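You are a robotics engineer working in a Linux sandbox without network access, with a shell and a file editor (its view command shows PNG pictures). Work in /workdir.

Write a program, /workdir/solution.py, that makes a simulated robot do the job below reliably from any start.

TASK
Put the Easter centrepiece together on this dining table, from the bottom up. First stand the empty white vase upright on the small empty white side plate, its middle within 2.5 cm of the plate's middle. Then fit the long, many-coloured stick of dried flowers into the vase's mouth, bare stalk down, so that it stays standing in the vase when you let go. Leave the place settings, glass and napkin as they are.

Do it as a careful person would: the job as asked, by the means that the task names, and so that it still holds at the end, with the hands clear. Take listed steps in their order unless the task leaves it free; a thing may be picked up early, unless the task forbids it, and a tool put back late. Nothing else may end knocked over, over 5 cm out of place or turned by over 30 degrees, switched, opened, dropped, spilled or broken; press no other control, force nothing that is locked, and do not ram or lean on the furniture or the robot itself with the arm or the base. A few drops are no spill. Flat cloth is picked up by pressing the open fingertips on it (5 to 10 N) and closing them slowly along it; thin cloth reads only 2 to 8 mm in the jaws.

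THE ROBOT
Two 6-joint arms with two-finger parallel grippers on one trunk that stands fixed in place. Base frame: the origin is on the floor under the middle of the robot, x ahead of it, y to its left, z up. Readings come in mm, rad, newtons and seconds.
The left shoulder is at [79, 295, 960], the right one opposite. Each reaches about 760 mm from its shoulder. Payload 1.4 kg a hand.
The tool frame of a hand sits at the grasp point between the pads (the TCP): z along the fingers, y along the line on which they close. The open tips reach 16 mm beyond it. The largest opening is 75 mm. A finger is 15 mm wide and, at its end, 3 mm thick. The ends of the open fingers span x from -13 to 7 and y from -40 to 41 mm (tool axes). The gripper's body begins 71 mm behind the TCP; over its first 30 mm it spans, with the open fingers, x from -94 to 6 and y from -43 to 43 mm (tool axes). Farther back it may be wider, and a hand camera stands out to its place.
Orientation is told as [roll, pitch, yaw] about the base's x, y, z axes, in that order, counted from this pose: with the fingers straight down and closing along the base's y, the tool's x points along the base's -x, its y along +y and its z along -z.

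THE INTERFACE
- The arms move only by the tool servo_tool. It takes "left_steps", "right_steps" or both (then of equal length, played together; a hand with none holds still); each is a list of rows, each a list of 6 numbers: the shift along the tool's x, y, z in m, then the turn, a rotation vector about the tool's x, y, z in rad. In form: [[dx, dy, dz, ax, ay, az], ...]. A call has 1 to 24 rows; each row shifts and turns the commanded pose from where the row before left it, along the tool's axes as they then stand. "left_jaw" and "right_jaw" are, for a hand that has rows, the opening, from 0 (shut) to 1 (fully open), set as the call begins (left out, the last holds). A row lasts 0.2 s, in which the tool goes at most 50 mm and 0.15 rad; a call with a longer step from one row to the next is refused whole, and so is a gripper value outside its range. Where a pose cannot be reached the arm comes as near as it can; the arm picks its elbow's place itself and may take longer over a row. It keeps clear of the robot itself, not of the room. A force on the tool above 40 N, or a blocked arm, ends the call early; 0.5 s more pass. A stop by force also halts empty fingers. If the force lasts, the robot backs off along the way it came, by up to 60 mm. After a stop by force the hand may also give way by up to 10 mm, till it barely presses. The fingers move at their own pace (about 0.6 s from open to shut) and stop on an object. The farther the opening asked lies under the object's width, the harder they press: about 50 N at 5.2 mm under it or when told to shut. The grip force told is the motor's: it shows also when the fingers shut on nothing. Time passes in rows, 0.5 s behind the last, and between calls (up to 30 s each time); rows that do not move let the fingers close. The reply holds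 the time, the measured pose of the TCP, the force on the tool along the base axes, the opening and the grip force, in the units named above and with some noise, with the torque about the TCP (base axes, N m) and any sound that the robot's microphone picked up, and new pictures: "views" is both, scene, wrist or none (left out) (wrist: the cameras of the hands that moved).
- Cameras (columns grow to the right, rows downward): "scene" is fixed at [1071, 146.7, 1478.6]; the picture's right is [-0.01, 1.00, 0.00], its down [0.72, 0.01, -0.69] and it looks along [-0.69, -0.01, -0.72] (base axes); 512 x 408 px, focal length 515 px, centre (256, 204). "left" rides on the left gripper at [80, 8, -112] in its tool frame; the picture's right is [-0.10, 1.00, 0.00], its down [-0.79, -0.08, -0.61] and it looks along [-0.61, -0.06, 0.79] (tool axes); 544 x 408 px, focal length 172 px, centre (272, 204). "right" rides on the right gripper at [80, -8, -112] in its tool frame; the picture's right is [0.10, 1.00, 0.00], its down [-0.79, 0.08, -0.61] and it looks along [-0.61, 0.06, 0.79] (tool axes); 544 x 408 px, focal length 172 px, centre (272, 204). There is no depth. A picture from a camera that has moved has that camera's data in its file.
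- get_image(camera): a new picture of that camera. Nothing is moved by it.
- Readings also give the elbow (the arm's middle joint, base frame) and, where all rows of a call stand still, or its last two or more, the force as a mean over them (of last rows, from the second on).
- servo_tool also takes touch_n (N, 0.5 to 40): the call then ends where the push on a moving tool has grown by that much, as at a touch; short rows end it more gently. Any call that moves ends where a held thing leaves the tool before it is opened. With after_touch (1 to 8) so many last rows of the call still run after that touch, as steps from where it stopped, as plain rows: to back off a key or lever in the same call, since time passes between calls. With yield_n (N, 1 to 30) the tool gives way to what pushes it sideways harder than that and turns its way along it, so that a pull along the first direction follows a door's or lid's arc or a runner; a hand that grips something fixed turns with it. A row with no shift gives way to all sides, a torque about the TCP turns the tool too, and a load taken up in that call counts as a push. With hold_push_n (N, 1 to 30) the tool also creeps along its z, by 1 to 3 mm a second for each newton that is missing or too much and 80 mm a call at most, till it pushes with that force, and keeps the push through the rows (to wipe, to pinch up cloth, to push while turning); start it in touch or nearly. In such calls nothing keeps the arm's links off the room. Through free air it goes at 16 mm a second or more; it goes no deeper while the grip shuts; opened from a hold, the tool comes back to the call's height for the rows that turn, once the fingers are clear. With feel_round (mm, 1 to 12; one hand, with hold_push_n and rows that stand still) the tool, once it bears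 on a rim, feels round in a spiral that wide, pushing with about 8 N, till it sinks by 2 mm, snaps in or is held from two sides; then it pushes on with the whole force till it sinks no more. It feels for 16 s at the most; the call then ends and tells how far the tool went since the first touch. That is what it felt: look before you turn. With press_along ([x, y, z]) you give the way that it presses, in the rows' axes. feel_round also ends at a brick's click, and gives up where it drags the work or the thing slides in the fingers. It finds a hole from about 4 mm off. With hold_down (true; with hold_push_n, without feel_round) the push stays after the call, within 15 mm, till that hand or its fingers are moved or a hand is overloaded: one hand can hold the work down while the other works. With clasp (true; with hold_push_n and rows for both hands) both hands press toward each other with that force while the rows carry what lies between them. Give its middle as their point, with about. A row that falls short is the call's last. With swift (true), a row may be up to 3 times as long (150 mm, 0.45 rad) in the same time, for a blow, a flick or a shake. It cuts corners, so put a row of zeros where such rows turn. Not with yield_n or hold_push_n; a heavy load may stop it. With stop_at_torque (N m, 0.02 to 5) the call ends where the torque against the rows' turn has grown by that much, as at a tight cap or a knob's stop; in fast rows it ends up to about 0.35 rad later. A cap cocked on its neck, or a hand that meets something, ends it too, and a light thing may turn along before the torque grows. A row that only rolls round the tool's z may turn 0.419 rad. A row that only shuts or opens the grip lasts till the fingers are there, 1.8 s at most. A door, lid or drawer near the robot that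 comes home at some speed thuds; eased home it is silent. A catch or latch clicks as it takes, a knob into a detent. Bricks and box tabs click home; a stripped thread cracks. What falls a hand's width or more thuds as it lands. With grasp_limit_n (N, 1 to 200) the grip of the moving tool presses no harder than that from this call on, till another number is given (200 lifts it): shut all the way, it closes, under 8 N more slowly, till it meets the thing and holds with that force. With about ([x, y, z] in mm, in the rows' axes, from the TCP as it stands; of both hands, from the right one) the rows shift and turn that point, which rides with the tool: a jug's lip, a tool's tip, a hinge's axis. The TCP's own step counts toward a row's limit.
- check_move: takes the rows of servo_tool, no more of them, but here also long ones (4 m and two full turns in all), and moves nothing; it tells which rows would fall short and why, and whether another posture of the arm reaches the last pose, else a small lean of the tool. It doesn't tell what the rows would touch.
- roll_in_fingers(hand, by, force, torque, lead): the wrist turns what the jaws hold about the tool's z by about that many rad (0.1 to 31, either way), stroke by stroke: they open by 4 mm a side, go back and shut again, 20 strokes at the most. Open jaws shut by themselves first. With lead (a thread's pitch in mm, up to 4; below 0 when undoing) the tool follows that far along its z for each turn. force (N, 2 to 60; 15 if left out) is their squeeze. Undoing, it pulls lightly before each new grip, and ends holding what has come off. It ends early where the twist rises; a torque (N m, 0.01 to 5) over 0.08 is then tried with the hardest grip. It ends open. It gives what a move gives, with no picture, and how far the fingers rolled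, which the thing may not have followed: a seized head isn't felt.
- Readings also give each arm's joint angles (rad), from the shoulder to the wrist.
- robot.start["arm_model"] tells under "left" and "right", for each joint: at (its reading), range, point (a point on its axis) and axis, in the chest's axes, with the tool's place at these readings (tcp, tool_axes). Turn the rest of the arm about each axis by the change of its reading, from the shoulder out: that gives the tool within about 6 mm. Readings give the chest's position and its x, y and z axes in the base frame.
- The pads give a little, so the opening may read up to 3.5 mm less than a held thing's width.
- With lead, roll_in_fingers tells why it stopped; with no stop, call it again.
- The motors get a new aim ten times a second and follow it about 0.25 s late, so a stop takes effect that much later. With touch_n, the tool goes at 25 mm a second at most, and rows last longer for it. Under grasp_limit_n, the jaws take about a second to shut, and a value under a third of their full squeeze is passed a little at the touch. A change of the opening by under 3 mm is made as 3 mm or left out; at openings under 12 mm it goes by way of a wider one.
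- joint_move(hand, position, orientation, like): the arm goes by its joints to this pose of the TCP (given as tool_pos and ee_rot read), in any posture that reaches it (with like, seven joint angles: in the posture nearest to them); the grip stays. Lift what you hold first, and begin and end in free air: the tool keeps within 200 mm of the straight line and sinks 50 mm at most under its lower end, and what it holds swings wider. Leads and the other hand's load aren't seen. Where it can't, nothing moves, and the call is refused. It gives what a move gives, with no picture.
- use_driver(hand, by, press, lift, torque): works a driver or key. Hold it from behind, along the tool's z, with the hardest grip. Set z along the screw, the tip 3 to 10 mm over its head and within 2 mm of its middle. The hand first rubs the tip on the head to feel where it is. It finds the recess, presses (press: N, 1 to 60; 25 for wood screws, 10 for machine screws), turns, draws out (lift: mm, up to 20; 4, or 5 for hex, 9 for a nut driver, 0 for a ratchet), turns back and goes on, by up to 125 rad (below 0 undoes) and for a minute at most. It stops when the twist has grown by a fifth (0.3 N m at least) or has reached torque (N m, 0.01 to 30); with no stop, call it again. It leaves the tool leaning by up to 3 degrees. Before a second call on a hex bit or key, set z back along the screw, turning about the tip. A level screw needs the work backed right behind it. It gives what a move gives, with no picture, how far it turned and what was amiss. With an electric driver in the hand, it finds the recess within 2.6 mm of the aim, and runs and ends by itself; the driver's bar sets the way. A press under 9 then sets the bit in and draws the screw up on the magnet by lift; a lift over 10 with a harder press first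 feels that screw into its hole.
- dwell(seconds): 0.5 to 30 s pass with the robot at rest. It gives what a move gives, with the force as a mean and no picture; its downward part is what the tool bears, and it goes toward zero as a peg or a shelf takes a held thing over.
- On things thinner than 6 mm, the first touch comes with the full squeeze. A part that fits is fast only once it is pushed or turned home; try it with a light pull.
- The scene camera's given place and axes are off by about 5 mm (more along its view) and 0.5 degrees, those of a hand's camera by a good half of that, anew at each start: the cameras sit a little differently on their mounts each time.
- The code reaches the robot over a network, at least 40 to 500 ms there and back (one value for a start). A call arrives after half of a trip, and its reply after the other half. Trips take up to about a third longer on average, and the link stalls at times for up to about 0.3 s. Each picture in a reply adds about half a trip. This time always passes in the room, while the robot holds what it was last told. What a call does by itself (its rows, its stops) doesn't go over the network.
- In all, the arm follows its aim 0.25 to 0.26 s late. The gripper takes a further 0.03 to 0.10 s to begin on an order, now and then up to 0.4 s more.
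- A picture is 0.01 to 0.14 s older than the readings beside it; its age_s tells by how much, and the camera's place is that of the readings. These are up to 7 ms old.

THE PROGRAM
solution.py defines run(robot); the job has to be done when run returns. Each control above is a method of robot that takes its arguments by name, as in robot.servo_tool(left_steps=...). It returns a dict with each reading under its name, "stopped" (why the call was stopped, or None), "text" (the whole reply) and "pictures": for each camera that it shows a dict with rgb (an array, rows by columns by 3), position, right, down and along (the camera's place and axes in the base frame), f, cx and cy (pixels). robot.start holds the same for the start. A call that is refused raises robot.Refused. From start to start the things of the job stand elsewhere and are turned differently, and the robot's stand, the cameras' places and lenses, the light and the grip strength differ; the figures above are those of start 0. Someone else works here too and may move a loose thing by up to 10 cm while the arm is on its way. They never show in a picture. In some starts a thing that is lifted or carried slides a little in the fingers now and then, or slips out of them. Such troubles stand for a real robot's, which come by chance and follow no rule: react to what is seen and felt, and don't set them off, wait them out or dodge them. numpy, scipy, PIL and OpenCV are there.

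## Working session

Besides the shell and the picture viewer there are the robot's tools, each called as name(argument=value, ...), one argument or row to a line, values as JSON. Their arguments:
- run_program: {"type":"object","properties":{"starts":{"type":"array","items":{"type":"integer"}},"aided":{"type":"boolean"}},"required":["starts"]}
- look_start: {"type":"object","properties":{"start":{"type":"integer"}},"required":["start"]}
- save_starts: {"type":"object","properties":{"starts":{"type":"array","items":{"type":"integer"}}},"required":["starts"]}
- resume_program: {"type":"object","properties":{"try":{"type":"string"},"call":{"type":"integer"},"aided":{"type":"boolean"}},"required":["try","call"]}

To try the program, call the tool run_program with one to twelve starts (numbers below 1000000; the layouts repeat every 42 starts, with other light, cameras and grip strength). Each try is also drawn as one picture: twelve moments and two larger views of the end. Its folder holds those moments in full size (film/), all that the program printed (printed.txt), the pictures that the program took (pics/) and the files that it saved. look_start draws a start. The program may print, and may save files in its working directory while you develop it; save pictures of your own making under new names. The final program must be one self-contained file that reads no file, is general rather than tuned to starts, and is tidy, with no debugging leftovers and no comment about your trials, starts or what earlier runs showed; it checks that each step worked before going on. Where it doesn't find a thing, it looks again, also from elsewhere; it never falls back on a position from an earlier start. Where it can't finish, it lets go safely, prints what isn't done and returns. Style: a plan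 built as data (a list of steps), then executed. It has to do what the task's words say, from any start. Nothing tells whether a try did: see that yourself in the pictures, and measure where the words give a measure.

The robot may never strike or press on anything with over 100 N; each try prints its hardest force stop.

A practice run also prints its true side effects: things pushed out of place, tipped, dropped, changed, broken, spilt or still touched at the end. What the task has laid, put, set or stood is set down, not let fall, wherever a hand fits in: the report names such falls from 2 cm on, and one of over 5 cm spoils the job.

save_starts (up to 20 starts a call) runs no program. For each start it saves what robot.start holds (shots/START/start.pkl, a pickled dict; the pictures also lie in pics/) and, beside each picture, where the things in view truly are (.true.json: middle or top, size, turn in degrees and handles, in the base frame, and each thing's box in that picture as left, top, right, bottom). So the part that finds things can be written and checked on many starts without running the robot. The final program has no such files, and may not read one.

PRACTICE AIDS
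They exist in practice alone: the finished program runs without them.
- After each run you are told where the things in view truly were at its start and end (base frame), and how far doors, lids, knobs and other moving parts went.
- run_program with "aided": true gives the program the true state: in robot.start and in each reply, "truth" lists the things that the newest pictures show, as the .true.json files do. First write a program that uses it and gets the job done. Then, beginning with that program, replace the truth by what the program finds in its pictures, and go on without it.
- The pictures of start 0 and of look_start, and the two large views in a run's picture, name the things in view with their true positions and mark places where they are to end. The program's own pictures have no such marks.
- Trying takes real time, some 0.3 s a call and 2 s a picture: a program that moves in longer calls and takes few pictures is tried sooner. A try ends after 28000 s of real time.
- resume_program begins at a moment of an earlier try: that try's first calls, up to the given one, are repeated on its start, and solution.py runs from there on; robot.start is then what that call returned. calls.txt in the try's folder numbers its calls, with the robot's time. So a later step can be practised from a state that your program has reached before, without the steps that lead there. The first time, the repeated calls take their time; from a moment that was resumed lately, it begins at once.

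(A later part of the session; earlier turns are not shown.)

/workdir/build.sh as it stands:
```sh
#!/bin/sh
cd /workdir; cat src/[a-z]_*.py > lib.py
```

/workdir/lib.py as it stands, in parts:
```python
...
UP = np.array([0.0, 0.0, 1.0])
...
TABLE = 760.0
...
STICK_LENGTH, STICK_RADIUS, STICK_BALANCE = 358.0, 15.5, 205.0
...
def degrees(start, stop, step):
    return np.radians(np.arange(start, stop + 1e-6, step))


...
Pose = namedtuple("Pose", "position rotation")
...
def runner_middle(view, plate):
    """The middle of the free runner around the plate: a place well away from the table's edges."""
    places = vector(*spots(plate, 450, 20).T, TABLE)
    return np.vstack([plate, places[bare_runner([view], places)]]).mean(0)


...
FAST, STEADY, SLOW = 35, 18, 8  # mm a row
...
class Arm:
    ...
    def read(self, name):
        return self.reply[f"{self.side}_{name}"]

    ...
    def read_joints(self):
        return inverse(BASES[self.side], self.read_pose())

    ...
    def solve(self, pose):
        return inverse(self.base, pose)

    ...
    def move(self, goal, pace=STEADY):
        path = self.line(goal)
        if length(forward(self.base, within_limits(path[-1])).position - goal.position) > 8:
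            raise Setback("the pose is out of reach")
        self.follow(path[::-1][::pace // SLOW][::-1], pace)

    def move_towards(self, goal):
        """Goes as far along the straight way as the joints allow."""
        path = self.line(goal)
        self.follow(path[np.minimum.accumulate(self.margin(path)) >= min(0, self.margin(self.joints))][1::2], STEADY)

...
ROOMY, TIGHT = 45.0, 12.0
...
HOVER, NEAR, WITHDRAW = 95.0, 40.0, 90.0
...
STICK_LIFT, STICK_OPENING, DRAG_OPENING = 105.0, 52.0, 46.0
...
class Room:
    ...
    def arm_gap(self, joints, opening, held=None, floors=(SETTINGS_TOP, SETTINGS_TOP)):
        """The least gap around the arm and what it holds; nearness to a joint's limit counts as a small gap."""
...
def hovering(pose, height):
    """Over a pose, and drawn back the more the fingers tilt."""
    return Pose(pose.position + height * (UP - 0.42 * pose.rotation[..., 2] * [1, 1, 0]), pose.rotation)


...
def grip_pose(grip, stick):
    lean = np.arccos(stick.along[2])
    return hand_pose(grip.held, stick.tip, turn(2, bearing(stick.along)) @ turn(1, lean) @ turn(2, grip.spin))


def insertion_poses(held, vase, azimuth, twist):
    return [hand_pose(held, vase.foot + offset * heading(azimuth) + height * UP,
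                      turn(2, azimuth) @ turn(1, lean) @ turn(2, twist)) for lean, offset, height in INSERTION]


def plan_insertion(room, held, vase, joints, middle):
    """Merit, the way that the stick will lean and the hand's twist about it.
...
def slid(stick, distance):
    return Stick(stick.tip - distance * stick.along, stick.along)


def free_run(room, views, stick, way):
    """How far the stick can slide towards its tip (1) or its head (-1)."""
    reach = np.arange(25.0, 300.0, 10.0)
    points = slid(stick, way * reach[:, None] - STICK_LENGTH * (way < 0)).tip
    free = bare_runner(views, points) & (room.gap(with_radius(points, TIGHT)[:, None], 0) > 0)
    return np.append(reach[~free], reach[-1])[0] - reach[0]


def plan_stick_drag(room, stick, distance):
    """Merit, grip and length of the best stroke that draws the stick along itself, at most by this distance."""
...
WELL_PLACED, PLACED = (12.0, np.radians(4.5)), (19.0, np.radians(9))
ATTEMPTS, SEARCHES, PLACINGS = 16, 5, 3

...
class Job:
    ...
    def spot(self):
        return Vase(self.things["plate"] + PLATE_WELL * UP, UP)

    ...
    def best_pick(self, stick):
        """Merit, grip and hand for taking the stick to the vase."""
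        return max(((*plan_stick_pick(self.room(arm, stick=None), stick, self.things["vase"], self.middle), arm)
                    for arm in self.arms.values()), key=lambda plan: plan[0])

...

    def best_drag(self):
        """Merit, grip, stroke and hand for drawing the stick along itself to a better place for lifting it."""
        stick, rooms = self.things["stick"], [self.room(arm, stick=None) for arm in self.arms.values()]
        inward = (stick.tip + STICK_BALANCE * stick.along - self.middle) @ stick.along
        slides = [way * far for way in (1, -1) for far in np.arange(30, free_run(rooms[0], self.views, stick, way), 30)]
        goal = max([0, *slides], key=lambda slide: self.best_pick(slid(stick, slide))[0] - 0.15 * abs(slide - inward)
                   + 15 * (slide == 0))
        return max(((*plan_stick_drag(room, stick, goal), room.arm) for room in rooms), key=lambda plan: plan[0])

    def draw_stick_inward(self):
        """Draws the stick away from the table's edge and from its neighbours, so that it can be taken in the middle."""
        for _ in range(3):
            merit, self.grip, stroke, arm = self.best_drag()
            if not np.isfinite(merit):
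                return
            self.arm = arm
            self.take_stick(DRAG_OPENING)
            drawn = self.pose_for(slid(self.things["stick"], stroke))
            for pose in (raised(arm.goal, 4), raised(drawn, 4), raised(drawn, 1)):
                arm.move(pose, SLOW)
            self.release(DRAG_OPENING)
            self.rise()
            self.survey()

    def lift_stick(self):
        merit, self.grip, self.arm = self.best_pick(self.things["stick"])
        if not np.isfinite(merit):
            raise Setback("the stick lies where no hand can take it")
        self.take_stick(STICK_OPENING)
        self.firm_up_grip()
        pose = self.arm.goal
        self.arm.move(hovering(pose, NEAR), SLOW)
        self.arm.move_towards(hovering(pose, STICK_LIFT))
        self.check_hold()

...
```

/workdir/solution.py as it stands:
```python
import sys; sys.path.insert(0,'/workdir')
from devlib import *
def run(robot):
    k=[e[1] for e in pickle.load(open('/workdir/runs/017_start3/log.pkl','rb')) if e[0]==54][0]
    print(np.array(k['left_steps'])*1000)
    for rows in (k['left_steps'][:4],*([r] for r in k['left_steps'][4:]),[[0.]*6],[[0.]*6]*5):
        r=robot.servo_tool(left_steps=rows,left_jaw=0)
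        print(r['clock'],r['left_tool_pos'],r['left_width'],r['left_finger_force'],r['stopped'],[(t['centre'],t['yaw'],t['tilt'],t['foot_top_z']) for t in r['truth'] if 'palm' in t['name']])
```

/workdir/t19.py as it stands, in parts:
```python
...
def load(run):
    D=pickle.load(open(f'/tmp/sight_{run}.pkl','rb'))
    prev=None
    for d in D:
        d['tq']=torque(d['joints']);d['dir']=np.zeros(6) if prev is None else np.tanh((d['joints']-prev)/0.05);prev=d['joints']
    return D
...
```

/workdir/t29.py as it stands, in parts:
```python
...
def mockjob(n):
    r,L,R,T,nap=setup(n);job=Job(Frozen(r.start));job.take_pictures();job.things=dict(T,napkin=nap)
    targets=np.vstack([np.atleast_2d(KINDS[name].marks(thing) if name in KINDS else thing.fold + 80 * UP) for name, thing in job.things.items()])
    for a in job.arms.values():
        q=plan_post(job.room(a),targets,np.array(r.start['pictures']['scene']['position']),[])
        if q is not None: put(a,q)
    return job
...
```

```bash
cd /workdir && cat src/d_rig.py src/e_motion.py; cat t36.py t29.py
```

```text
# --------------------------------------------------------------- calibration

CAMERAS = ("scene", "left", "right")
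# A camera's errors: its arm's six joint readings, the arm's place, the turn and the shift of its mount.
JOINTS, ARM_SHIFT, MOUNT_TURN, MOUNT_SHIFT, ERRORS = slice(0, 6), slice(6, 9), slice(9, 12), slice(12, 15), 15
HAND_ERRORS = np.r_[np.radians([0.8, 1.5, 2.5, 4.5, 2.5, 3.0]), 4, 4, 4, 0.004, 0.004, 0.004, 2.2, 2.2, 2.2]
SCENE_ERRORS = np.r_[HAND_ERRORS[:9], 0.008, 0.008, 0.008, 4, 4, 8]
DRIFT = np.r_[np.radians([0.2, 0.2, 0.3, 0.3, 0.2, 0.2]), 2.5, 2.5, 2.5, np.zeros(6)]  # while the joints move by 1 rad

# What is known of a kind of thing: how to rate it, how numbers place it on the table, its landmarks,
# the least rating that counts as a sighting, and how loosely a sighting places the landmarks.
Kind = namedtuple("Kind", "fit placed numbers marks least looseness")
KINDS = {
    "vase": Kind(vase_fit, lambda x, vase: Vase(vector(x[..., 0], x[..., 1], vase.foot[2]), vase.axis),
                 lambda vase: vase.foot[:2],
                 lambda vase: np.stack([vase.foot, vase.foot + VASE_HEIGHT * vase.axis], -2), 0.4, 1.0),
    "plate": Kind(plate_fit, lambda x, plate: vector(x[..., 0], x[..., 1], TABLE), lambda plate: plate[:2],
                  lambda plate: (plate + PLATE_HEIGHT * UP)[..., None, :], 0.5, 1.0),
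    "stick": Kind(stick_fit, lambda x, stick: lying_stick(x),
                  lambda stick: np.r_[(stick.tip + STICK_BALANCE * stick.along)[:2], bearing(stick.along)],
                  lambda stick: np.stack([stick.tip + s * stick.along for s in (90, 280)], -2), 0.28, 2.5)}
Sighting = namedtuple("Sighting", "view name marks rating")


def sight(view, name, thing):
    """Where a thing's landmarks lie before the camera, from this picture alone."""
    kind = KINDS[name]
    marks = kind.marks(thing)
    centre, (position,), (axes,) = marks.mean(0), *view.eye
    reach = length(centre - position)
    turned = swing(axes[2], unit(centre - position)) @ axes.T
    spread = np.array([0.02, 0.02, 0.02, 3 * reach / view.focal, 3 * reach / view.focal, 0.03 * reach])

    def eyes(x):
        rotation = spin(x[:, :3])
        return Eye(centre + rotation @ (position - centre) + x[:, 3:] @ turned.T, axes @ rotation.transpose(0, 2, 1))

    def score(x, progress):
        return kind.fit(view, eyes(x), thing, blur_at(progress, 3)) - 0.004 * ((x / spread) ** 2).sum(1)

    x, rating = maximise(score, np.zeros(6), spread, rounds=12, samples=160)
    return Sighting(view, name, in_camera(eyes(x[None]), marks[None])[0], rating)


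class Rig:
    """A running estimate of the errors in the joint readings and the cameras' mounts."""

    def __init__(self):
        self.errors = np.zeros(len(CAMERAS) * ERRORS)
        self.covariance = np.diag(np.r_[SCENE_ERRORS, np.zeros(2 * ERRORS)] ** 2)
        self.postures = {}

    @staticmethod
    def part(camera):
        return np.arange(ERRORS) + ERRORS * CAMERAS.index(camera)

    def errors_of(self, camera):
        return self.errors[self.part(camera)]

    def doubt(self, side, joints):
        """Widens the estimate for an arm that has moved. The joints' errors turn the tool but hardly shift it."""
        sizes = DRIFT * np.sqrt(length(joints - self.postures[side])) if side in self.postures else HAND_ERRORS
        places = forward(BASES[side], joints + np.vstack([np.zeros(6), 1e-3 * np.eye(6)])).position
        effects = np.eye(ERRORS)
        effects[ARM_SHIFT, JOINTS] = (places[0] - places[1:]).T / 1e-3
        self.covariance[np.ix_(self.part(side), self.part(side))] += (effects * sizes ** 2) @ effects.T
        self.postures[side] = joints

    def shift(self, side, offset):
        """Corrects an arm's place, in a way that later pictures can undo."""
        part = self.part(side)[ARM_SHIFT]
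        self.errors[part] += offset
        self.covariance[np.ix_(part, part)] += np.outer(offset, offset) / 2

    @staticmethod
    def eyes(view, errors):
        position, axes = view.told
        if view.camera in BASES:
            read = forward(BASES[view.camera], view.joints)
            true = forward(BASES[view.camera] + errors[:, ARM_SHIFT], view.joints + errors[:, JOINTS])
            change = true.rotation @ read.rotation.T
            position, axes = true.position + change @ (position[0] - read.position), axes @ change.transpose(0, 2, 1)
        return Eye(position + (errors[:, None, MOUNT_SHIFT] @ axes)[:, 0], spin(errors[:, MOUNT_TURN]) @ axes)

    def place(self, views):
        for view in views:
            view.eye = self.eyes(view, self.errors_of(view.camera)[None])

    def align(self, view, things):
        """Moves a hand's camera, as far as its joints are in doubt, until it shows the things where they are."""
        part = self.part(view.camera)
        doubt = np.linalg.cholesky(self.covariance[np.ix_(part, part)])[:, :ARM_SHIFT.stop]

        def eyes(z):
            return self.eyes(view, self.errors[part] + z @ doubt.T)

        def score(z, progress):
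            eye, blur = eyes(z), blur_at(progress, 8)
            return sum(KINDS[name].fit(view, eye, thing, blur) for name, thing in things.items()) - 0.01 * dot(z, z)[:, 0]

        view.eye = eyes(maximise(score, np.zeros(9), np.full(9, 1.3), rounds=16, samples=400)[0][None])

    def learn(self, sightings, things):
        """Takes in what was seen at one moment; gives the things as all its pictures together place them."""
        names = sorted({s.name for s in sightings})
        numbers = [KINDS[name].numbers(things[name]) for name in names]
        count = self.errors.size
        ends = count + np.cumsum([len(n) for n in numbers])
        known = np.pad(np.linalg.inv(self.covariance), (0, ends[-1] - count)) + 1e-6 * np.eye(ends[-1])

        def placed(x, name):
            k = names.index(name)
            return KINDS[name].placed(x[..., ends[k] - len(numbers[k]):ends[k]], things[name])

        def misses(x, s):
            local = in_camera(self.eyes(s.view, x[:, self.part(s.view.camera)]), KINDS[s.name].marks(placed(x, s.name)))
            ray, reach = unit(s.marks), length(s.marks)[:, None]
            deep = dot(local - s.marks, ray)
            return ((local - s.marks - deep * ray) / np.hypot(0.5 * reach / s.view.focal, 0.8)
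                    + deep * ray / np.hypot(0.012 * reach, 1.5)).reshape(len(x), -1) / KINDS[s.name].looseness

        x = before = np.concatenate([self.errors, *numbers])
        for tolerance in (30, 15, 8, 4, 3, 3):
            information, pull = known.copy(), known @ (before - x)
            for s in sightings:
                miss = misses(x + np.vstack([0 * x, 1e-4 * np.eye(len(x))]), s)
                slope, trust = (miss[1:] - miss[0]) / 1e-4, 1 / (1 + (miss[0] @ miss[0]) / tolerance ** 2)
                information, pull = information + trust * slope @ slope.T, pull - trust * slope @ miss[0]
            x = x + np.linalg.solve(information, pull)
        self.errors, self.covariance = x[:count], np.linalg.inv(information)[:count, :count]
        self.last = [(s.view.camera[0] + s.name[0], round(s.rating, 2), np.round(misses(x[None], s)[0], 1).tolist()) for s in sightings]
        return {name: placed(x, name) for name in names}


# -------------------------------------------------------------------- motion

FULL_OPENING = 75.0
JOINT_FRICTION = np.radians([0.18, 0.7, 0.42, 0.55, 0.3, 0.3])
JOINT_STIFFNESS = np.array([80.0, 80.0, 40.0, 10.0, 10.0, 10.0])
FAST, STEADY, SLOW = 35, 18, 8  # mm a row
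STILL = [0.0] * 6


class Arm:
    """One arm, moved by its true joint angles.

    The commands lead these by the joints' friction, by the sag under a load
    and by a trim that the readings give.
    """

    def __init__(self, robot, side, rig):
        self.robot, self.side, self.rig = robot, side, rig
        self.reply, self.opening = robot.start, FULL_OPENING
        self.weight, self.load_point, self.lead = 0.0, np.zeros(3), np.zeros(6)
        self.command, self.aim, self.trim = self.read_pose(), self.read_joints(), np.zeros(6)
        self.trail = []
        self.lens = View(side, robot.start["pictures"][side])
        self.mount = Eye((self.lens.eye.position[0] - self.command.position) @ self.command.rotation,
                         self.lens.eye.axes[0] @ self.command.rotation)

    def read(self, name):
        return self.reply[f"{self.side}_{name}"]

    def read_pose(self):
        return Pose(np.array(self.read("tool_pos"), float),
                    Rotation.from_euler("xyz", self.read("ee_rot")).as_matrix() @ FINGERS_DOWN)

    def read_joints(self):
        return inverse(BASES[self.side], self.read_pose())

    @property
    def base(self):
        return BASES[self.side] + self.rig.errors_of(self.side)[ARM_SHIFT]

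    @property
    def misreading(self):
        return self.rig.errors_of(self.side)[JOINTS]

    @property
    def joints(self):
        return self.read_joints() + self.misreading

    @property
    def pose(self):
        return forward(self.base, self.joints)

    @property
    def goal(self):
        """The pose that the tool was last sent to."""
        return forward(self.base, self.aim + self.misreading)

    def margin(self, joints):
        """How far these angles are from the limits, both as they truly are and as they would be read."""
        return np.minimum(joint_margin(joints), joint_margin(joints - self.misreading))

    def solve(self, pose):
        return inverse(self.base, pose)

    def sag(self, joints):
        pose = forward(self.base, joints + np.vstack([np.zeros(6), 1e-3 * np.eye(6)]))
        heights = (pose.position + pose.rotation @ self.load_point)[:, 2]
        return self.weight * (heights[1:] - heights[0]) / JOINT_STIFFNESS

    def rows_to(self, aim, pace):
        self.lead = np.clip(self.lead + 2 * (aim - self.aim), -JOINT_FRICTION, JOINT_FRICTION)
        self.trim, self.aim = np.where(self.trim * (aim - self.aim) < 0, 0, self.trim), aim
        goal = forward(BASES[self.side], within_limits(aim + self.lead + self.trim + self.sag(aim)))
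        shift, twist = goal.position - self.command.position, rotvec_of(self.command.rotation.T @ goal.rotation)
        count = int(np.ceil(max(length(shift) / pace, 250 * length(twist) / pace, 1e-6)))
        rows = [[*map(float, (self.command.rotation @ spin(twist * k / count)).T @ shift / count / 1000),
                 *map(float, twist / count)] for k in range(count)]
        self.command = goal
        return rows

    def send(self, rows, **options):
        for k in range(0, len(rows), 24):
            self.reply = self.robot.servo_tool(**{f"{self.side}_steps": rows[k:k + 24]}, **options,
                                               **{f"{self.side}_jaw": self.opening / FULL_OPENING})
            if self.reply["stopped"]:
                self.command, self.aim, self.trim = self.read_pose(), self.read_joints(), np.zeros(6)
                raise Setback(self.reply["stopped"])

    def follow(self, path, pace=FAST):
        aims = [joints - self.misreading for joints in path]
        self.trail += aims
        self.send([row for aim in aims for row in self.rows_to(aim, pace)])

    def line(self, goal):
        """Joint angles along the straight way from the present aim to a pose."""
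        start = self.goal
        shift, twist = goal.position - start.position, rotvec_of(goal.rotation @ start.rotation.T)
        t = np.linspace(0, 1, 2 + int(max(length(shift), 250 * length(twist)) / 7.5))[1:, None]
        return self.solve(Pose(start.position + t * shift, spin(t * twist) @ start.rotation))

    def move(self, goal, pace=STEADY):
        path = self.line(goal)
        if length(forward(self.base, within_limits(path[-1])).position - goal.position) > 8:
            raise Setback("the pose is out of reach")
        self.follow(path[::-1][::pace // SLOW][::-1], pace)

    def move_towards(self, goal):
        """Goes as far along the straight way as the joints allow."""
        path = self.line(goal)
        self.follow(path[np.minimum.accumulate(self.margin(path)) >= min(0, self.margin(self.joints))][1::2], STEADY)

    def miss(self):
        """From where the tool should be to where it is."""
        return self.read_pose().position - forward(BASES[self.side], self.aim).position

    def settle(self):
        """Trims the commands until the tool is where it should be."""
        for _ in range(2):
            if length(self.miss()) < 3:
                break
            self.trim = np.clip(self.trim + self.aim - self.read_joints(), -0.05, 0.05)
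            self.send(self.rows_to(self.aim, SLOW))

    def bear(self, weight, point):
        """Takes up or gives off a load without moving the aim."""
        self.weight, self.load_point, self.trim = weight, point, np.zeros(6)
        self.send(self.rows_to(self.aim, SLOW))

    def set_jaws(self, opening, force=200):
        """Opens or shuts the fingers and waits until they stand still."""
        self.opening = opening
        self.send([STILL] * 6, grasp_limit_n=force)
        for _ in range(6):
            width = self.read("width")
            self.send([STILL])
            if abs(self.read("width") - width) < 0.35:
                break
from t29 import *
import lib
def gs(g): return f's {g.place} along {np.round(g.held.along,2).tolist()} spin {np.degrees(g.spin):.0f}'
for n in map(int,sys.argv[1:]):
    job=mockjob(n);job.things['vase']=job.spot();job.middle=runner_middle([v for v in job.views if v.camera=='scene'][0],job.things['plate']);o=[]
    lib.bare_runner0=getattr(lib,'bare_runner0',lib.bare_runner)
    st=job.things['stick'];lib.bare_runner=lambda views,p:(p-st.tip)@st.along<280
    for k in range(3):
        t0=time.time();m,g,D,a=job.best_drag();o.append(f'| drag {time.time()-t0:.1f}s {m:.0f} {D:.0f} '+(f'{a.side[0]} {gs(g)}' if g else ''))
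        if not g: break
        job.things['stick']=slid(job.things['stick'],D)
    lib.bare_runner=lib.bare_runner0
    m,g,a=job.best_pick(job.things['stick'])
    if g:
        q=a.solve(hovering(grip_pose(g,job.things['stick']),STICK_LIFT));mi,az,tw=plan_insertion(job.room(a,stick=None),g.held,job.things['vase'],q,job.middle)
        o.append(f'| pick {a.side[0]} {m:.0f} {gs(g)} az {np.degrees(az):.0f} q {q} -> {a.solve(insertion_poses(g.held,job.things["vase"],az,tw)[0])}')
    print(n,*o,flush=True)
import sys,time
from lk import *
def mockjob(n):
    r,L,R,T,nap=setup(n);job=Job(Frozen(r.start));job.take_pictures();job.things=dict(T,napkin=nap)
    targets=np.vstack([np.atleast_2d(KINDS[name].marks(thing) if name in KINDS else thing.fold + 80 * UP) for name, thing in job.things.items()])
    for a in job.arms.values():
        q=plan_post(job.room(a),targets,np.array(r.start['pictures']['scene']['position']),[])
        if q is not None: put(a,q)
    return job
if __name__=='__main__':
  for n in map(int,sys.argv[1:]):
    job=mockjob(n);o=[]
    for a in job.arms.values():
        m,held,yaw=plan_pinch(job.room(a,vase=None),job.things['vase'],job.spot())
        if np.isfinite(m): o.append(f'vase {a.side} {m:.0f} side {-np.sign(held.foot[1]):.0f} tilt {np.degrees(np.arccos(-held.axis[2])):.0f} yaw {np.degrees(yaw):.0f}')
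    m,g,a=job.best_pick(job.things['stick'])
    if np.isfinite(m): o.append(f'stick {a.side} {m:.0f} s {g.place} along {np.round(g.held.along,2).tolist()} spin {np.degrees(g.spin):.0f}')
    else:
        st=job.things['stick'];t0=time.time();m,g,D,a=job.best_drag();o.append(f'drag {time.time()-t0:.0f}s {m:.0f} {D} '+(f'{a.side} s {g.place} along {np.round(g.held.along,2).tolist()} spin {np.degrees(g.spin):.0f}' if g else ''))
        for D in (40,80,120,160,200):
            m,g,a=job.best_pick(slid(st,D));o.append(f'\n  {D}: {m:.0f} '+(f'{a.side} s {g.place} along {np.round(g.held.along,2).tolist()} spin {np.degrees(g.spin):.0f}' if np.isfinite(m) else ''))
        for a in job.arms.values():
            m,g,D=plan_stick_drag(job.room(a,stick=None),st,120);o.append(f'\n drag {a.side} {m:.0f} {D} '+(f's {g.place} along {np.round(g.held.along,2).tolist()} spin {np.degrees(g.spin):.0f}' if np.isfinite(m) else ''))
    print(n,*o,flush=True)
```

```bash
cd /workdir && ls shots/9 shots/9/pics 2>/dev/null | head -20; python3 - <<'E'
import json,glob
for n in range(42):
    f=glob.glob(f'shots/{n}/**/*scene*.true.json',recursive=True)[0]
    t=json.load(open(f))
    if isinstance(t,dict): t=t.get('things',t)
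    d={x['name']:x for x in t if 'centre' in x}
    print(n,[ (k[:6],[round(v) for v in d[k]['centre'][:2]], d[k].get('turn')) for k in ('vase','side plate','dried flower palm','folded daffodil napkin') if k in d])
E
```

```text
shots/9:
pics
start.pkl

shots/9/pics:
000_left.json
000_left.png
000_left.true.json
000_right.json
000_right.png
000_right.true.json
000_scene.json
000_scene.png
000_scene.true.json
0 [('vase', [671, 272], None), ('side p', [453, -28], None), ('dried ', [394, 47], None), ('folded', [338, 80], None)]
1 [('vase', [643, 187], None), ('side p', [488, -64], None), ('dried ', [429, 12], None), ('folded', [374, 45], None)]
2 [('vase', [691, 288], None), ('side p', [488, 7], None), ('dried ', [429, 82], None), ('folded', [374, 115], None)]
3 [('vase', [731, 263], None), ('side p', [523, -28], None), ('dried ', [464, 47], None), ('folded', [409, 80], None)]
4 [('vase', [705, 214], None), ('side p', [488, -64], None), ('dried ', [429, 12], None), ('folded', [374, 45], None)]
5 [('vase', [655, 260], None), ('side p', [488, 7], None), ('dried ', [429, 82], None), ('folded', [374, 115], None)]
6 [('vase', [726, 18], None), ('side p', [350, -40], None), ('dried ', [362, 55], None), ('folded', [346, 117], None)]
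7 [('vase', [654, 189], None), ('side p', [488, -64], None), ('dried ', [429, 12], None), ('folded', [374, 45], None)]
8 [('vase', [644, 186], None), ('side p', [488, -64], None), ('dried ', [429, 12], None), ('folded', [374, 45], None)]
9 [('vase', [724, 187], None), ('side p', [559, -64], None), ('dried ', [500, 12], None), ('folded', [444, 45], None)]
10 [('vase', [699, 237], None), ('side p', [523, -28], None), ('dried ', [464, 47], None), ('folded', [409, 80], None)]
11 [('vase', [731, 199], None), ('side p', [559, -64], None), ('dried ', [500, 12], None), ('folded', [444, 45], None)]
12 [('vase', [687, 223], None), ('side p', [488, -64], None), ('dried ', [429, 12], None), ('folded', [374, 45], None)]
13 [('vase', [668, 177], None), ('side p', [488, -64], None), ('dried ', [429, 12], None), ('folded', [374, 45], None)]
14 [('vase', [680, 192], None), ('side p', [488, -64], None), ('dried ', [429, 12], None), ('folded', [374, 45], None)]
15 [('vase', [647, 196], None), ('side p', [488, -64], None), ('dried ', [429, 12], None), ('folded', [374, 45], None)]
16 [('vase', [695, 237], None), ('side p', [488, -64], None), ('dried ', [429, 12], None), ('folded', [374, 45], None)]
17 [('vase', [633, 170], None), ('side p', [488, -64], None), ('dried ', [429, 12], None), ('folded', [374, 45], None)]
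18 [('vase', [626, 211], None), ('side p', [453, -28], None), ('dried ', [394, 47], None), ('folded', [338, 80], None)]
19 [('vase', [641, 248], None), ('side p', [488, 7], None), ('dried ', [429, 82], None), ('folded', [374, 115], None)]
20 [('vase', [668, 204], None), ('side p', [488, -64], None), ('dried ', [429, 12], None), ('folded', [374, 45], None)]
21 [('vase', [646, 177], None), ('side p', [488, -64], None), ('dried ', [429, 12], None), ('folded', [374, 45], None)]
22 [('vase', [598, 199], None), ('side p', [453, -28], None), ('dried ', [394, 47], None), ('folded', [338, 80], None)]
23 [('vase', [584, 202], None), ('side p', [453, -28], None), ('dried ', [394, 47], None), ('folded', [338, 80], None)]
24 [('vase', [646, 250], None), ('side p', [453, -28], None), ('dried ', [394, 47], None), ('folded', [338, 80], None)]
25 [('vase', [635, 163], None), ('side p', [488, -64], None), ('dried ', [429, 12], None), ('folded', [374, 45], None)]
26 [('vase', [709, 291], None), ('side p', [488, 7], None), ('dried ', [429, 82], None), ('folded', [374, 115], None)]
27 [('vase', [631, 179], None), ('side p', [488, -64], None), ('dried ', [429, 12], None), ('folded', [374, 45], None)]
28 [('vase', [612, 217], None), ('side p', [453, -28], None), ('dried ', [394, 47], None), ('folded', [338, 80], None)]
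29 [('vase', [622, 233], None), ('side p', [453, -28], None), ('dried ', [394, 47], None), ('folded', [338, 80], None)]
30 [('vase', [781, 228], None), ('side p', [559, -64], None), ('dried ', [500, 12], None), ('folded', [444, 45], None)]
31 [('vase', [703, 216], None), ('side p', [488, -64], None), ('dried ', [429, 12], None), ('folded', [374, 45], None)]
32 [('vase', [684, 273], None), ('side p', [488, 7], None), ('dried ', [429, 82], None), ('folded', [374, 115], None)]
33 [('vase', [654, 186], None), ('side p', [488, -64], None), ('dried ', [429, 12], None), ('folded', [374, 45], None)]
34 [('vase', [609, 216], None), ('side p', [453, -28], None), ('dried ', [394, 47], None), ('folded', [338, 80], None)]
35 [('vase', [635, 243], None), ('side p', [453, -28], None), ('dried ', [394, 47], None), ('folded', [338, 80], None)]
36 [('vase', [723, 175], None), ('side p', [559, -64], None), ('dried ', [500, 12], None), ('folded', [444, 45], None)]
37 [('vase', [675, 267], None), ('side p', [453, -28], None), ('dried ', [394, 47], None), ('folded', [338, 80], None)]
38 [('vase', [646, 164], None), ('side p', [488, -64], None), ('dried ', [429, 12], None), ('folded', [374, 45], None)]
39 [('vase', [680, 203], None), ('side p', [523, -28], None), ('dried ', [464, 47], None), ('folded', [409, 80], None)]
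40 [('vase', [716, 166], None), ('side p', [559, -64], None), ('dried ', [500, 12], None), ('folded', [444, 45], None)]
41 [('vase', [716, 181], None), ('side p', [559, -64], None), ('dried ', [500, 12], None), ('folded', [444, 45], None)]
```

View /workdir/shots/9/pics/000_scene.png

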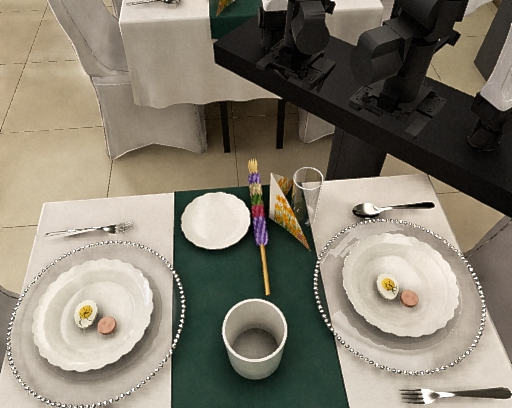

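```bash
cd /workdir && sh build.sh && python3 t36.py 9 6
```

```text
9 | drag 0.6s 56 30 l s 289 along [-0.94, 0.0, -0.34] spin 20 | drag 0.6s -inf 0 
6 | drag 0.7s 56 45 l s 124 along [0.94, 0.0, -0.34] spin 180 | drag 0.8s 133 120 l s 124 along [0.87, 0.0, -0.5] spin 170 | drag 0.8s 119 60 l s 140 along [0.87, 0.0, -0.5] spin 190 | pick l 74 s 205 along [0.87, 0.0, -0.5] spin 180 az 30 q [-0.52  0.81  1.1   0.77  0.25  0.46] -> [-1.13  0.47  1.01  1.42  0.82 -1.83]
```

```bash
cd /workdir && python3 - <<'E'
import re
p='src/g_job.py';s=open(p).read()
a=s.index('    def best_drag(self):');b=s.index('    def draw_stick_inward(self):')
s=s[:a]+'''    def way_inward(self):
        """How far the stick would have to slide towards its tip to lie over the middle of the runner."""
        stick = self.things["stick"]
        return (stick.tip + STICK_BALANCE * stick.along - self.middle) @ stick.along

    def best_drags(self):
        """Grip, stroke and hand for each pull that draws the stick along itself to a better place for lifting it."""
        stick, rooms = self.things["stick"], [self.room(arm, stick=None) for arm in self.arms.values()]

        def worth(slide):
            return self.best_pick(slid(stick, slide))[0] - 0.15 * abs(slide - self.way_inward()) + 15 * (slide == 0)

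        slides = [way * far for way in (1, -1) for far in np.arange(30, free_run(rooms[0], self.views, stick, way), 30)]
        goal, done, drags = max([0, *slides], key=worth), [0], []
        while len(drags) < DRAGS:
            merit, grip, stroke, arm = max(((*plan_stick_drag(room, slid(stick, done[-1]), goal - done[-1]), room.arm)
                                            for room in rooms), key=lambda plan: plan[0])
            if not np.isfinite(merit):
                break
            drags.append((grip, stroke, arm))
            done.append(done[-1] + stroke)
        return drags[:np.argmax([worth(slide) for slide in done])]

'''+s[b:]
s=s.replace('''        for _ in range(3):
            merit, self.grip, stroke, arm = self.best_drag()
            if not np.isfinite(merit):
                return
            self.arm = arm
''','''        for _ in range(DRAGS):
            drags = self.best_drags()
            if not drags:
                return
            self.grip, stroke, self.arm = drags[0]
            arm = self.arm
''')
s=s.replace('ATTEMPTS, SEARCHES, PLACINGS = 16, 5, 3','ATTEMPTS, SEARCHES, PLACINGS, DRAGS = 16, 5, 3, 4')
s=s.replace('''        pose = self.arm.goal
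        self.arm.move(hovering(pose, NEAR), SLOW)
        self.arm.move_towards(hovering(pose, STICK_LIFT))
''','''        for pose in plan_stick_lift(self.room(self.arm), self.held, self.way_inward()):
            self.arm.move_towards(pose)
''')
open(p,'w').write(s)
p='src/f_planning.py';s=open(p).read()
s=s.replace('''def free_run(''','''def plan_stick_lift(room, held, inward):
    """Poses that lift the stick and take it along itself towards the table's middle, as far as there is room."""
    pose = room.arm.goal
    along, poses = pose.rotation @ held.along, []
    for height in np.linspace(STICK_LIFT / 4, STICK_LIFT, 4):
        slides = np.linspace(0, np.clip(inward, -height, height), 12)[:, None]
        places = pose.position + height * UP - slides * along
        joints = room.arm.solve(Pose(places, np.broadcast_to(pose.rotation, (len(places), 3, 3))))
        clear = np.minimum.accumulate(room.arm_gap(joints, 2 * STICK_RADIUS, floors=(0, TABLE + 20))) > 1.5 * TIGHT
        poses.append(Pose(places[clear][-1], pose.rotation) if clear.any() else hovering(pose, height))
    return poses


def free_run(''')
open(p,'w').write(s)
E
cat > t36.py <<'E'
from t29 import *
import lib
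def gs(g): return f's {g.place} along {np.round(g.held.along,2).tolist()} spin {np.degrees(g.spin):.0f}'
for n in map(int,sys.argv[1:]):
    job=mockjob(n);job.things['vase']=job.spot();job.middle=runner_middle([v for v in job.views if v.camera=='scene'][0],job.things['plate']);o=[]
    lib.bare_runner0=getattr(lib,'bare_runner0',lib.bare_runner)
    st=job.things['stick'];lib.bare_runner=lambda views,p:(p-st.tip)@st.along<280
    t0=time.time();dr=job.best_drags();o.append(f'{time.time()-t0:.1f}s')
    for g,D,a in dr:
        o.append(f'| drag {D:.0f} {a.side[0]} {gs(g)}');job.things['stick']=slid(job.things['stick'],D)
    lib.bare_runner=lib.bare_runner0
    m,g,a=job.best_pick(job.things['stick'])
    if g:
        P=grip_pose(g,job.things['stick']);put(a,a.solve(P));a.aim=a.read_joints()
        L=plan_stick_lift(job.room(a,stick=None),g.held,job.way_inward())
        q=a.solve(L[-1]);mi,az,tw=plan_insertion(job.room(a,stick=None),g.held,job.things['vase'],q,job.middle)
        o.append(f'| pick {a.side[0]} {m:.0f} {gs(g)} inward {job.way_inward():.0f} lift {[int(-(p.position-P.position)@st.along) for p in L]} az {np.degrees(az):.0f} q {q} -> {a.solve(insertion_poses(g.held,job.things["vase"],az,tw)[0])}')
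    print(n,*o,flush=True)
E
sh build.sh; python3 t36.py 0 1 2 3 6 30 9 40
```

```text
0 1.2s | drag 135 l s 124 along [0.94, 0.0, 0.34] spin 200 | drag 75 l s 124 along [0.94, 0.0, -0.34] spin 180 | pick l 72 s 205 along [-0.98, 0.0, -0.17] spin 0 inward -7 lift [-7, -7, -7, -7] az 30 q [-0.41  0.71  1.28  1.09  0.16 -1.95] -> [-0.36  0.3   1.55 -0.07 -0.97  0.03]
1 1.3s | drag 90 l s 124 along [0.94, 0.0, 0.34] spin 200 | drag 150 l s 124 along [0.98, 0.0, -0.17] spin 200 | pick l 74 s 205 along [-0.98, 0.0, -0.17] spin 0 inward -12 lift [-12, -12, -12, -12] az 30 q [-0.4   1.01  0.74  1.32  0.16 -1.96] -> [-0.82  0.53  0.99  0.53  0.73  0.45]
2 1.3s | drag 90 l s 124 along [0.94, 0.0, 0.34] spin 200 | drag 90 l s 124 along [1.0, 0.0, -0.0] spin 200 | drag 30 l s 124 along [0.87, 0.0, -0.5] spin 180 | pick l 56 s 205 along [0.98, 0.0, -0.17] spin 190 inward -4 lift [-4, -4, -4, -4] az 30 q [-0.12  0.84  1.    1.06  0.03  0.92] -> [-0.87  0.76  0.78  1.19  1.15 -2.01]
3 1.3s | drag 45 l s 124 along [0.94, 0.0, 0.34] spin 200 | drag 90 l s 160 along [0.98, 0.0, 0.17] spin 200 | drag 45 l s 124 along [0.98, 0.0, -0.17] spin 200 | pick l 51 s 182 along [-0.98, 0.0, -0.17] spin 0 inward 31 lift [14, 14, 14, 2] az 0 q [-0.35  1.11  0.56  1.4   0.16 -2.01] -> [-0.75  0.63  0.91  0.54  0.68  0.33]
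6 1.3s | drag 45 l s 124 along [0.94, 0.0, -0.34] spin 180 | drag 120 l s 124 along [0.87, 0.0, -0.5] spin 170 | drag 60 l s 140 along [0.87, 0.0, -0.5] spin 190 | pick l 74 s 205 along [0.87, 0.0, -0.5] spin 180 inward 17 lift [17, 17, 17, 17] az 30 q [-0.48  1.02  0.72  0.93  0.23  0.42] -> [-1.13  0.47  1.01  1.42  0.82 -1.83]
30 1.0s | pick l 23 s 289 along [-0.94, 0.0, -0.34] spin 10 inward 201 lift [26, 52, 57, 57] az 90 q [-0.88  0.91  0.97  1.11  0.36 -1.47] -> [-0.61  0.49  0.79  0.59  0.27  0.29]
9 1.0s | pick l 24 s 289 along [-0.94, 0.0, -0.34] spin 10 inward 226 lift [26, 52, 57, 57] az 90 q [-0.88  0.91  0.97  1.11  0.36 -1.47] -> [-0.61  0.49  0.79  0.59  0.27  0.29]
40 0.9s | pick l 23 s 289 along [-0.94, 0.0, -0.34] spin 10 inward 199 lift [26, 52, 57, 57] az 90 q [-0.88  0.91  0.97  1.11  0.36 -1.47] -> [-0.61  0.49  0.79  0.59  0.27  0.29]
```

```bash
cd /workdir && cp dev.py solution.py
```

```text
(no output)
```

run_program(
  starts=[3,9,0],
  aided=true,
)

```text
start 3: the program ran to its end; ended at 334 s after 142 calls; force stops 0; side effects: none; picture: runs/020_start3/film.png
truly, at the start (base frame, mm): vase middle [731.0, 263.0, 820.0], turned -29.0 degrees; side plate middle [523.0, -28.0, 768.0], turned 135.0 degrees; dried flower palm middle [464.0, 47.0, 775.0], turned -135.0 degrees; tall glass middle [387.0, 111.0, 828.0], turned 135.0 degrees; soup spoon middle [242.0, 258.0, 766.0], turned -42.0 degrees; folded daffodil napkin middle [409.0, 80.0, 837.0], turned -133.0 degrees; boiled egg half middle [430.0, 344.0, 777.0], turned 39.0 degrees; soup plate middle [417.0, 357.0, 784.0], turned 126.0 degrees; glass charger plate middle [417.0, 361.0, 770.0], turned -154.0 degrees; sausage slice middle [422.0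, 388.0, 773.0], turned 135.0 degrees; fork middle [525.0, 534.0, 766.0], turned -48.0 degrees
truly, at the end (base frame, mm): vase middle [523.0, -32.0, 824.0], turned -40.0 degrees; side plate middle [523.0, -28.0, 768.0], turned 135.0 degrees; dried flower palm middle [542.0, 19.0, 927.0], turned 70.0 degrees; vase top [523.0, -32.0, 770.0], turned -40.0 degrees; boiled egg half middle [430.0, 344.0, 777.0], turned 39.0 degrees; soup plate middle [417.0, 357.0, 784.0], turned 126.0 degrees; glass charger plate middle [417.0, 361.0, 770.0], turned -154.0 degrees; sausage slice middle [422.0, 388.0, 773.0], turned 135.0 degrees; tall glass middle [387.0, 111.0, 828.0], turned 135.0 degrees; soup spoon middle [242.0, 258.0, 766.0], turned -42.0 degrees; folded daffodil napkin middle [409.0, 80.0, 837.0], turned -133.0 degrees; fork middle [525.0, 534.0, 766.0], turned -48.0 degrees; fork middle [718.0, -226.0, 766.0], turned 137.0 degrees
Setback: stopped in row 5 (left hand): the held thing left the tool; the commanded pose is now the measured one

start 9: the program ran to its end; ended at 412 s after 177 calls; force stops 0; side effects: easter palm broken; picture: runs/020_start9/film.png
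truly, at the start (base frame, mm): vase middle [724.0, 187.0, 820.0], turned 48.0 degrees; side plate middle [559.0, -64.0, 768.0], turned 135.0 degrees; dried flower palm middle [500.0, 12.0, 775.0], turned -135.0 degrees; vase top [724.0, 187.0, 766.0], turned 48.0 degrees; soup spoon middle [277.0, 223.0, 766.0], turned -42.0 degrees; tall glass middle [423.0, 76.0, 828.0], turned 135.0 degrees; folded daffodil napkin middle [444.0, 45.0, 837.0], turned -133.0 degrees; soup plate middle [452.0, 322.0, 784.0], turned 126.0 degrees; boiled egg half middle [466.0, 309.0, 777.0], turned 39.0 degrees; glass charger plate middle [453.0, 325.0, 770.0], turned -154.0 degrees; sausage slice middle [457.0, 353.0, 773.0], turned 135.0 degrees
truly, at the end (base frame, mm): vase middle [562.0, -64.0, 824.0], turned 38.0 degrees; side plate middle [559.0, -64.0, 768.0], turned 135.0 degrees; dried flower palm middle [597.0, -24.0, 926.0], turned 46.0 degrees; vase top [562.0, -64.0, 770.0], turned 38.0 degrees; boiled egg half middle [466.0, 309.0, 777.0], turned 39.0 degrees; soup plate middle [452.0, 322.0, 784.0], turned 126.0 degrees; glass charger plate middle [453.0, 325.0, 770.0], turned -154.0 degrees; sausage slice middle [457.0, 353.0, 773.0], turned 135.0 degrees; tall glass middle [423.0, 76.0, 828.0], turned 135.0 degrees; soup spoon middle [277.0, 223.0, 766.0], turned -42.0 degrees; folded daffodil napkin middle [444.0, 45.0, 837.0], turned -133.0 degrees; fork middle [561.0, 498.0, 766.0], turned -48.0 degrees; fork middle [753.0, -262.0, 766.0], turned 137.0 degrees
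Setback: the pose is out of reach

start 0: the program ran to its end; ended at 212 s after 79 calls; force stops 0; side effects: none; picture: runs/020_start0/film.png
truly, at the start (base frame, mm): vase middle [671.0, 272.0, 820.0], turned 140.0 degrees; side plate middle [453.0, -28.0, 768.0], turned 135.0 degrees; dried flower palm middle [394.0, 47.0, 775.0], turned -135.0 degrees; tall glass middle [317.0, 111.0, 828.0], turned 135.0 degrees; folded daffodil napkin middle [338.0, 80.0, 837.0], turned -133.0 degrees; boiled egg half middle [360.0, 344.0, 777.0], turned 39.0 degrees; soup plate middle [346.0, 357.0, 784.0], turned 126.0 degrees; soup spoon middle [171.0, 258.0, 766.0], turned -42.0 degrees; glass charger plate middle [346.0, 361.0, 770.0], turned -154.0 degrees; sausage slice middle [351.0, 388.0, 773.0], turned 135.0 degrees; fork middle [455.0, 534.0, 766.0], turned -48.0 degrees; fork middle [647.0, -226.0, 766.0], turned 137.0 degrees
truly, at the end (base frame, mm): vase middle [454.0, -32.0, 824.0], turned 107.0 degrees; side plate middle [453.0, -28.0, 768.0], turned 135.0 degrees; dried flower palm middle [500.0, -5.0, 928.0], turned 30.0 degrees; vase top [454.0, -32.0, 770.0], turned 107.0 degrees; boiled egg half middle [360.0, 344.0, 777.0], turned 39.0 degrees; soup plate middle [346.0, 357.0, 784.0], turned 126.0 degrees; glass charger plate middle [346.0, 361.0, 770.0], turned -154.0 degrees; sausage slice middle [351.0, 388.0, 773.0], turned 135.0 degrees; tall glass middle [317.0, 111.0, 828.0], turned 135.0 degrees; folded daffodil napkin middle [338.0, 80.0, 837.0], turned -133.0 degrees; fork middle [647.0, -226.0, 766.0], turned 137.0 degrees; fork middle [455.0, 534.0, 766.0], turned -48.0 degrees; soup spoon middle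 [171.0, 258.0, 766.0], turned -42.0 degrees; tall glass middle [753.0, 540.0, 828.0], turned 135.0 degrees; folded daffodil napkin middle [782.0, 520.0, 837.0], turned -140.0 degrees; sausage slice middle [759.0, -22.0, 773.0], turned 135.0 degrees
```

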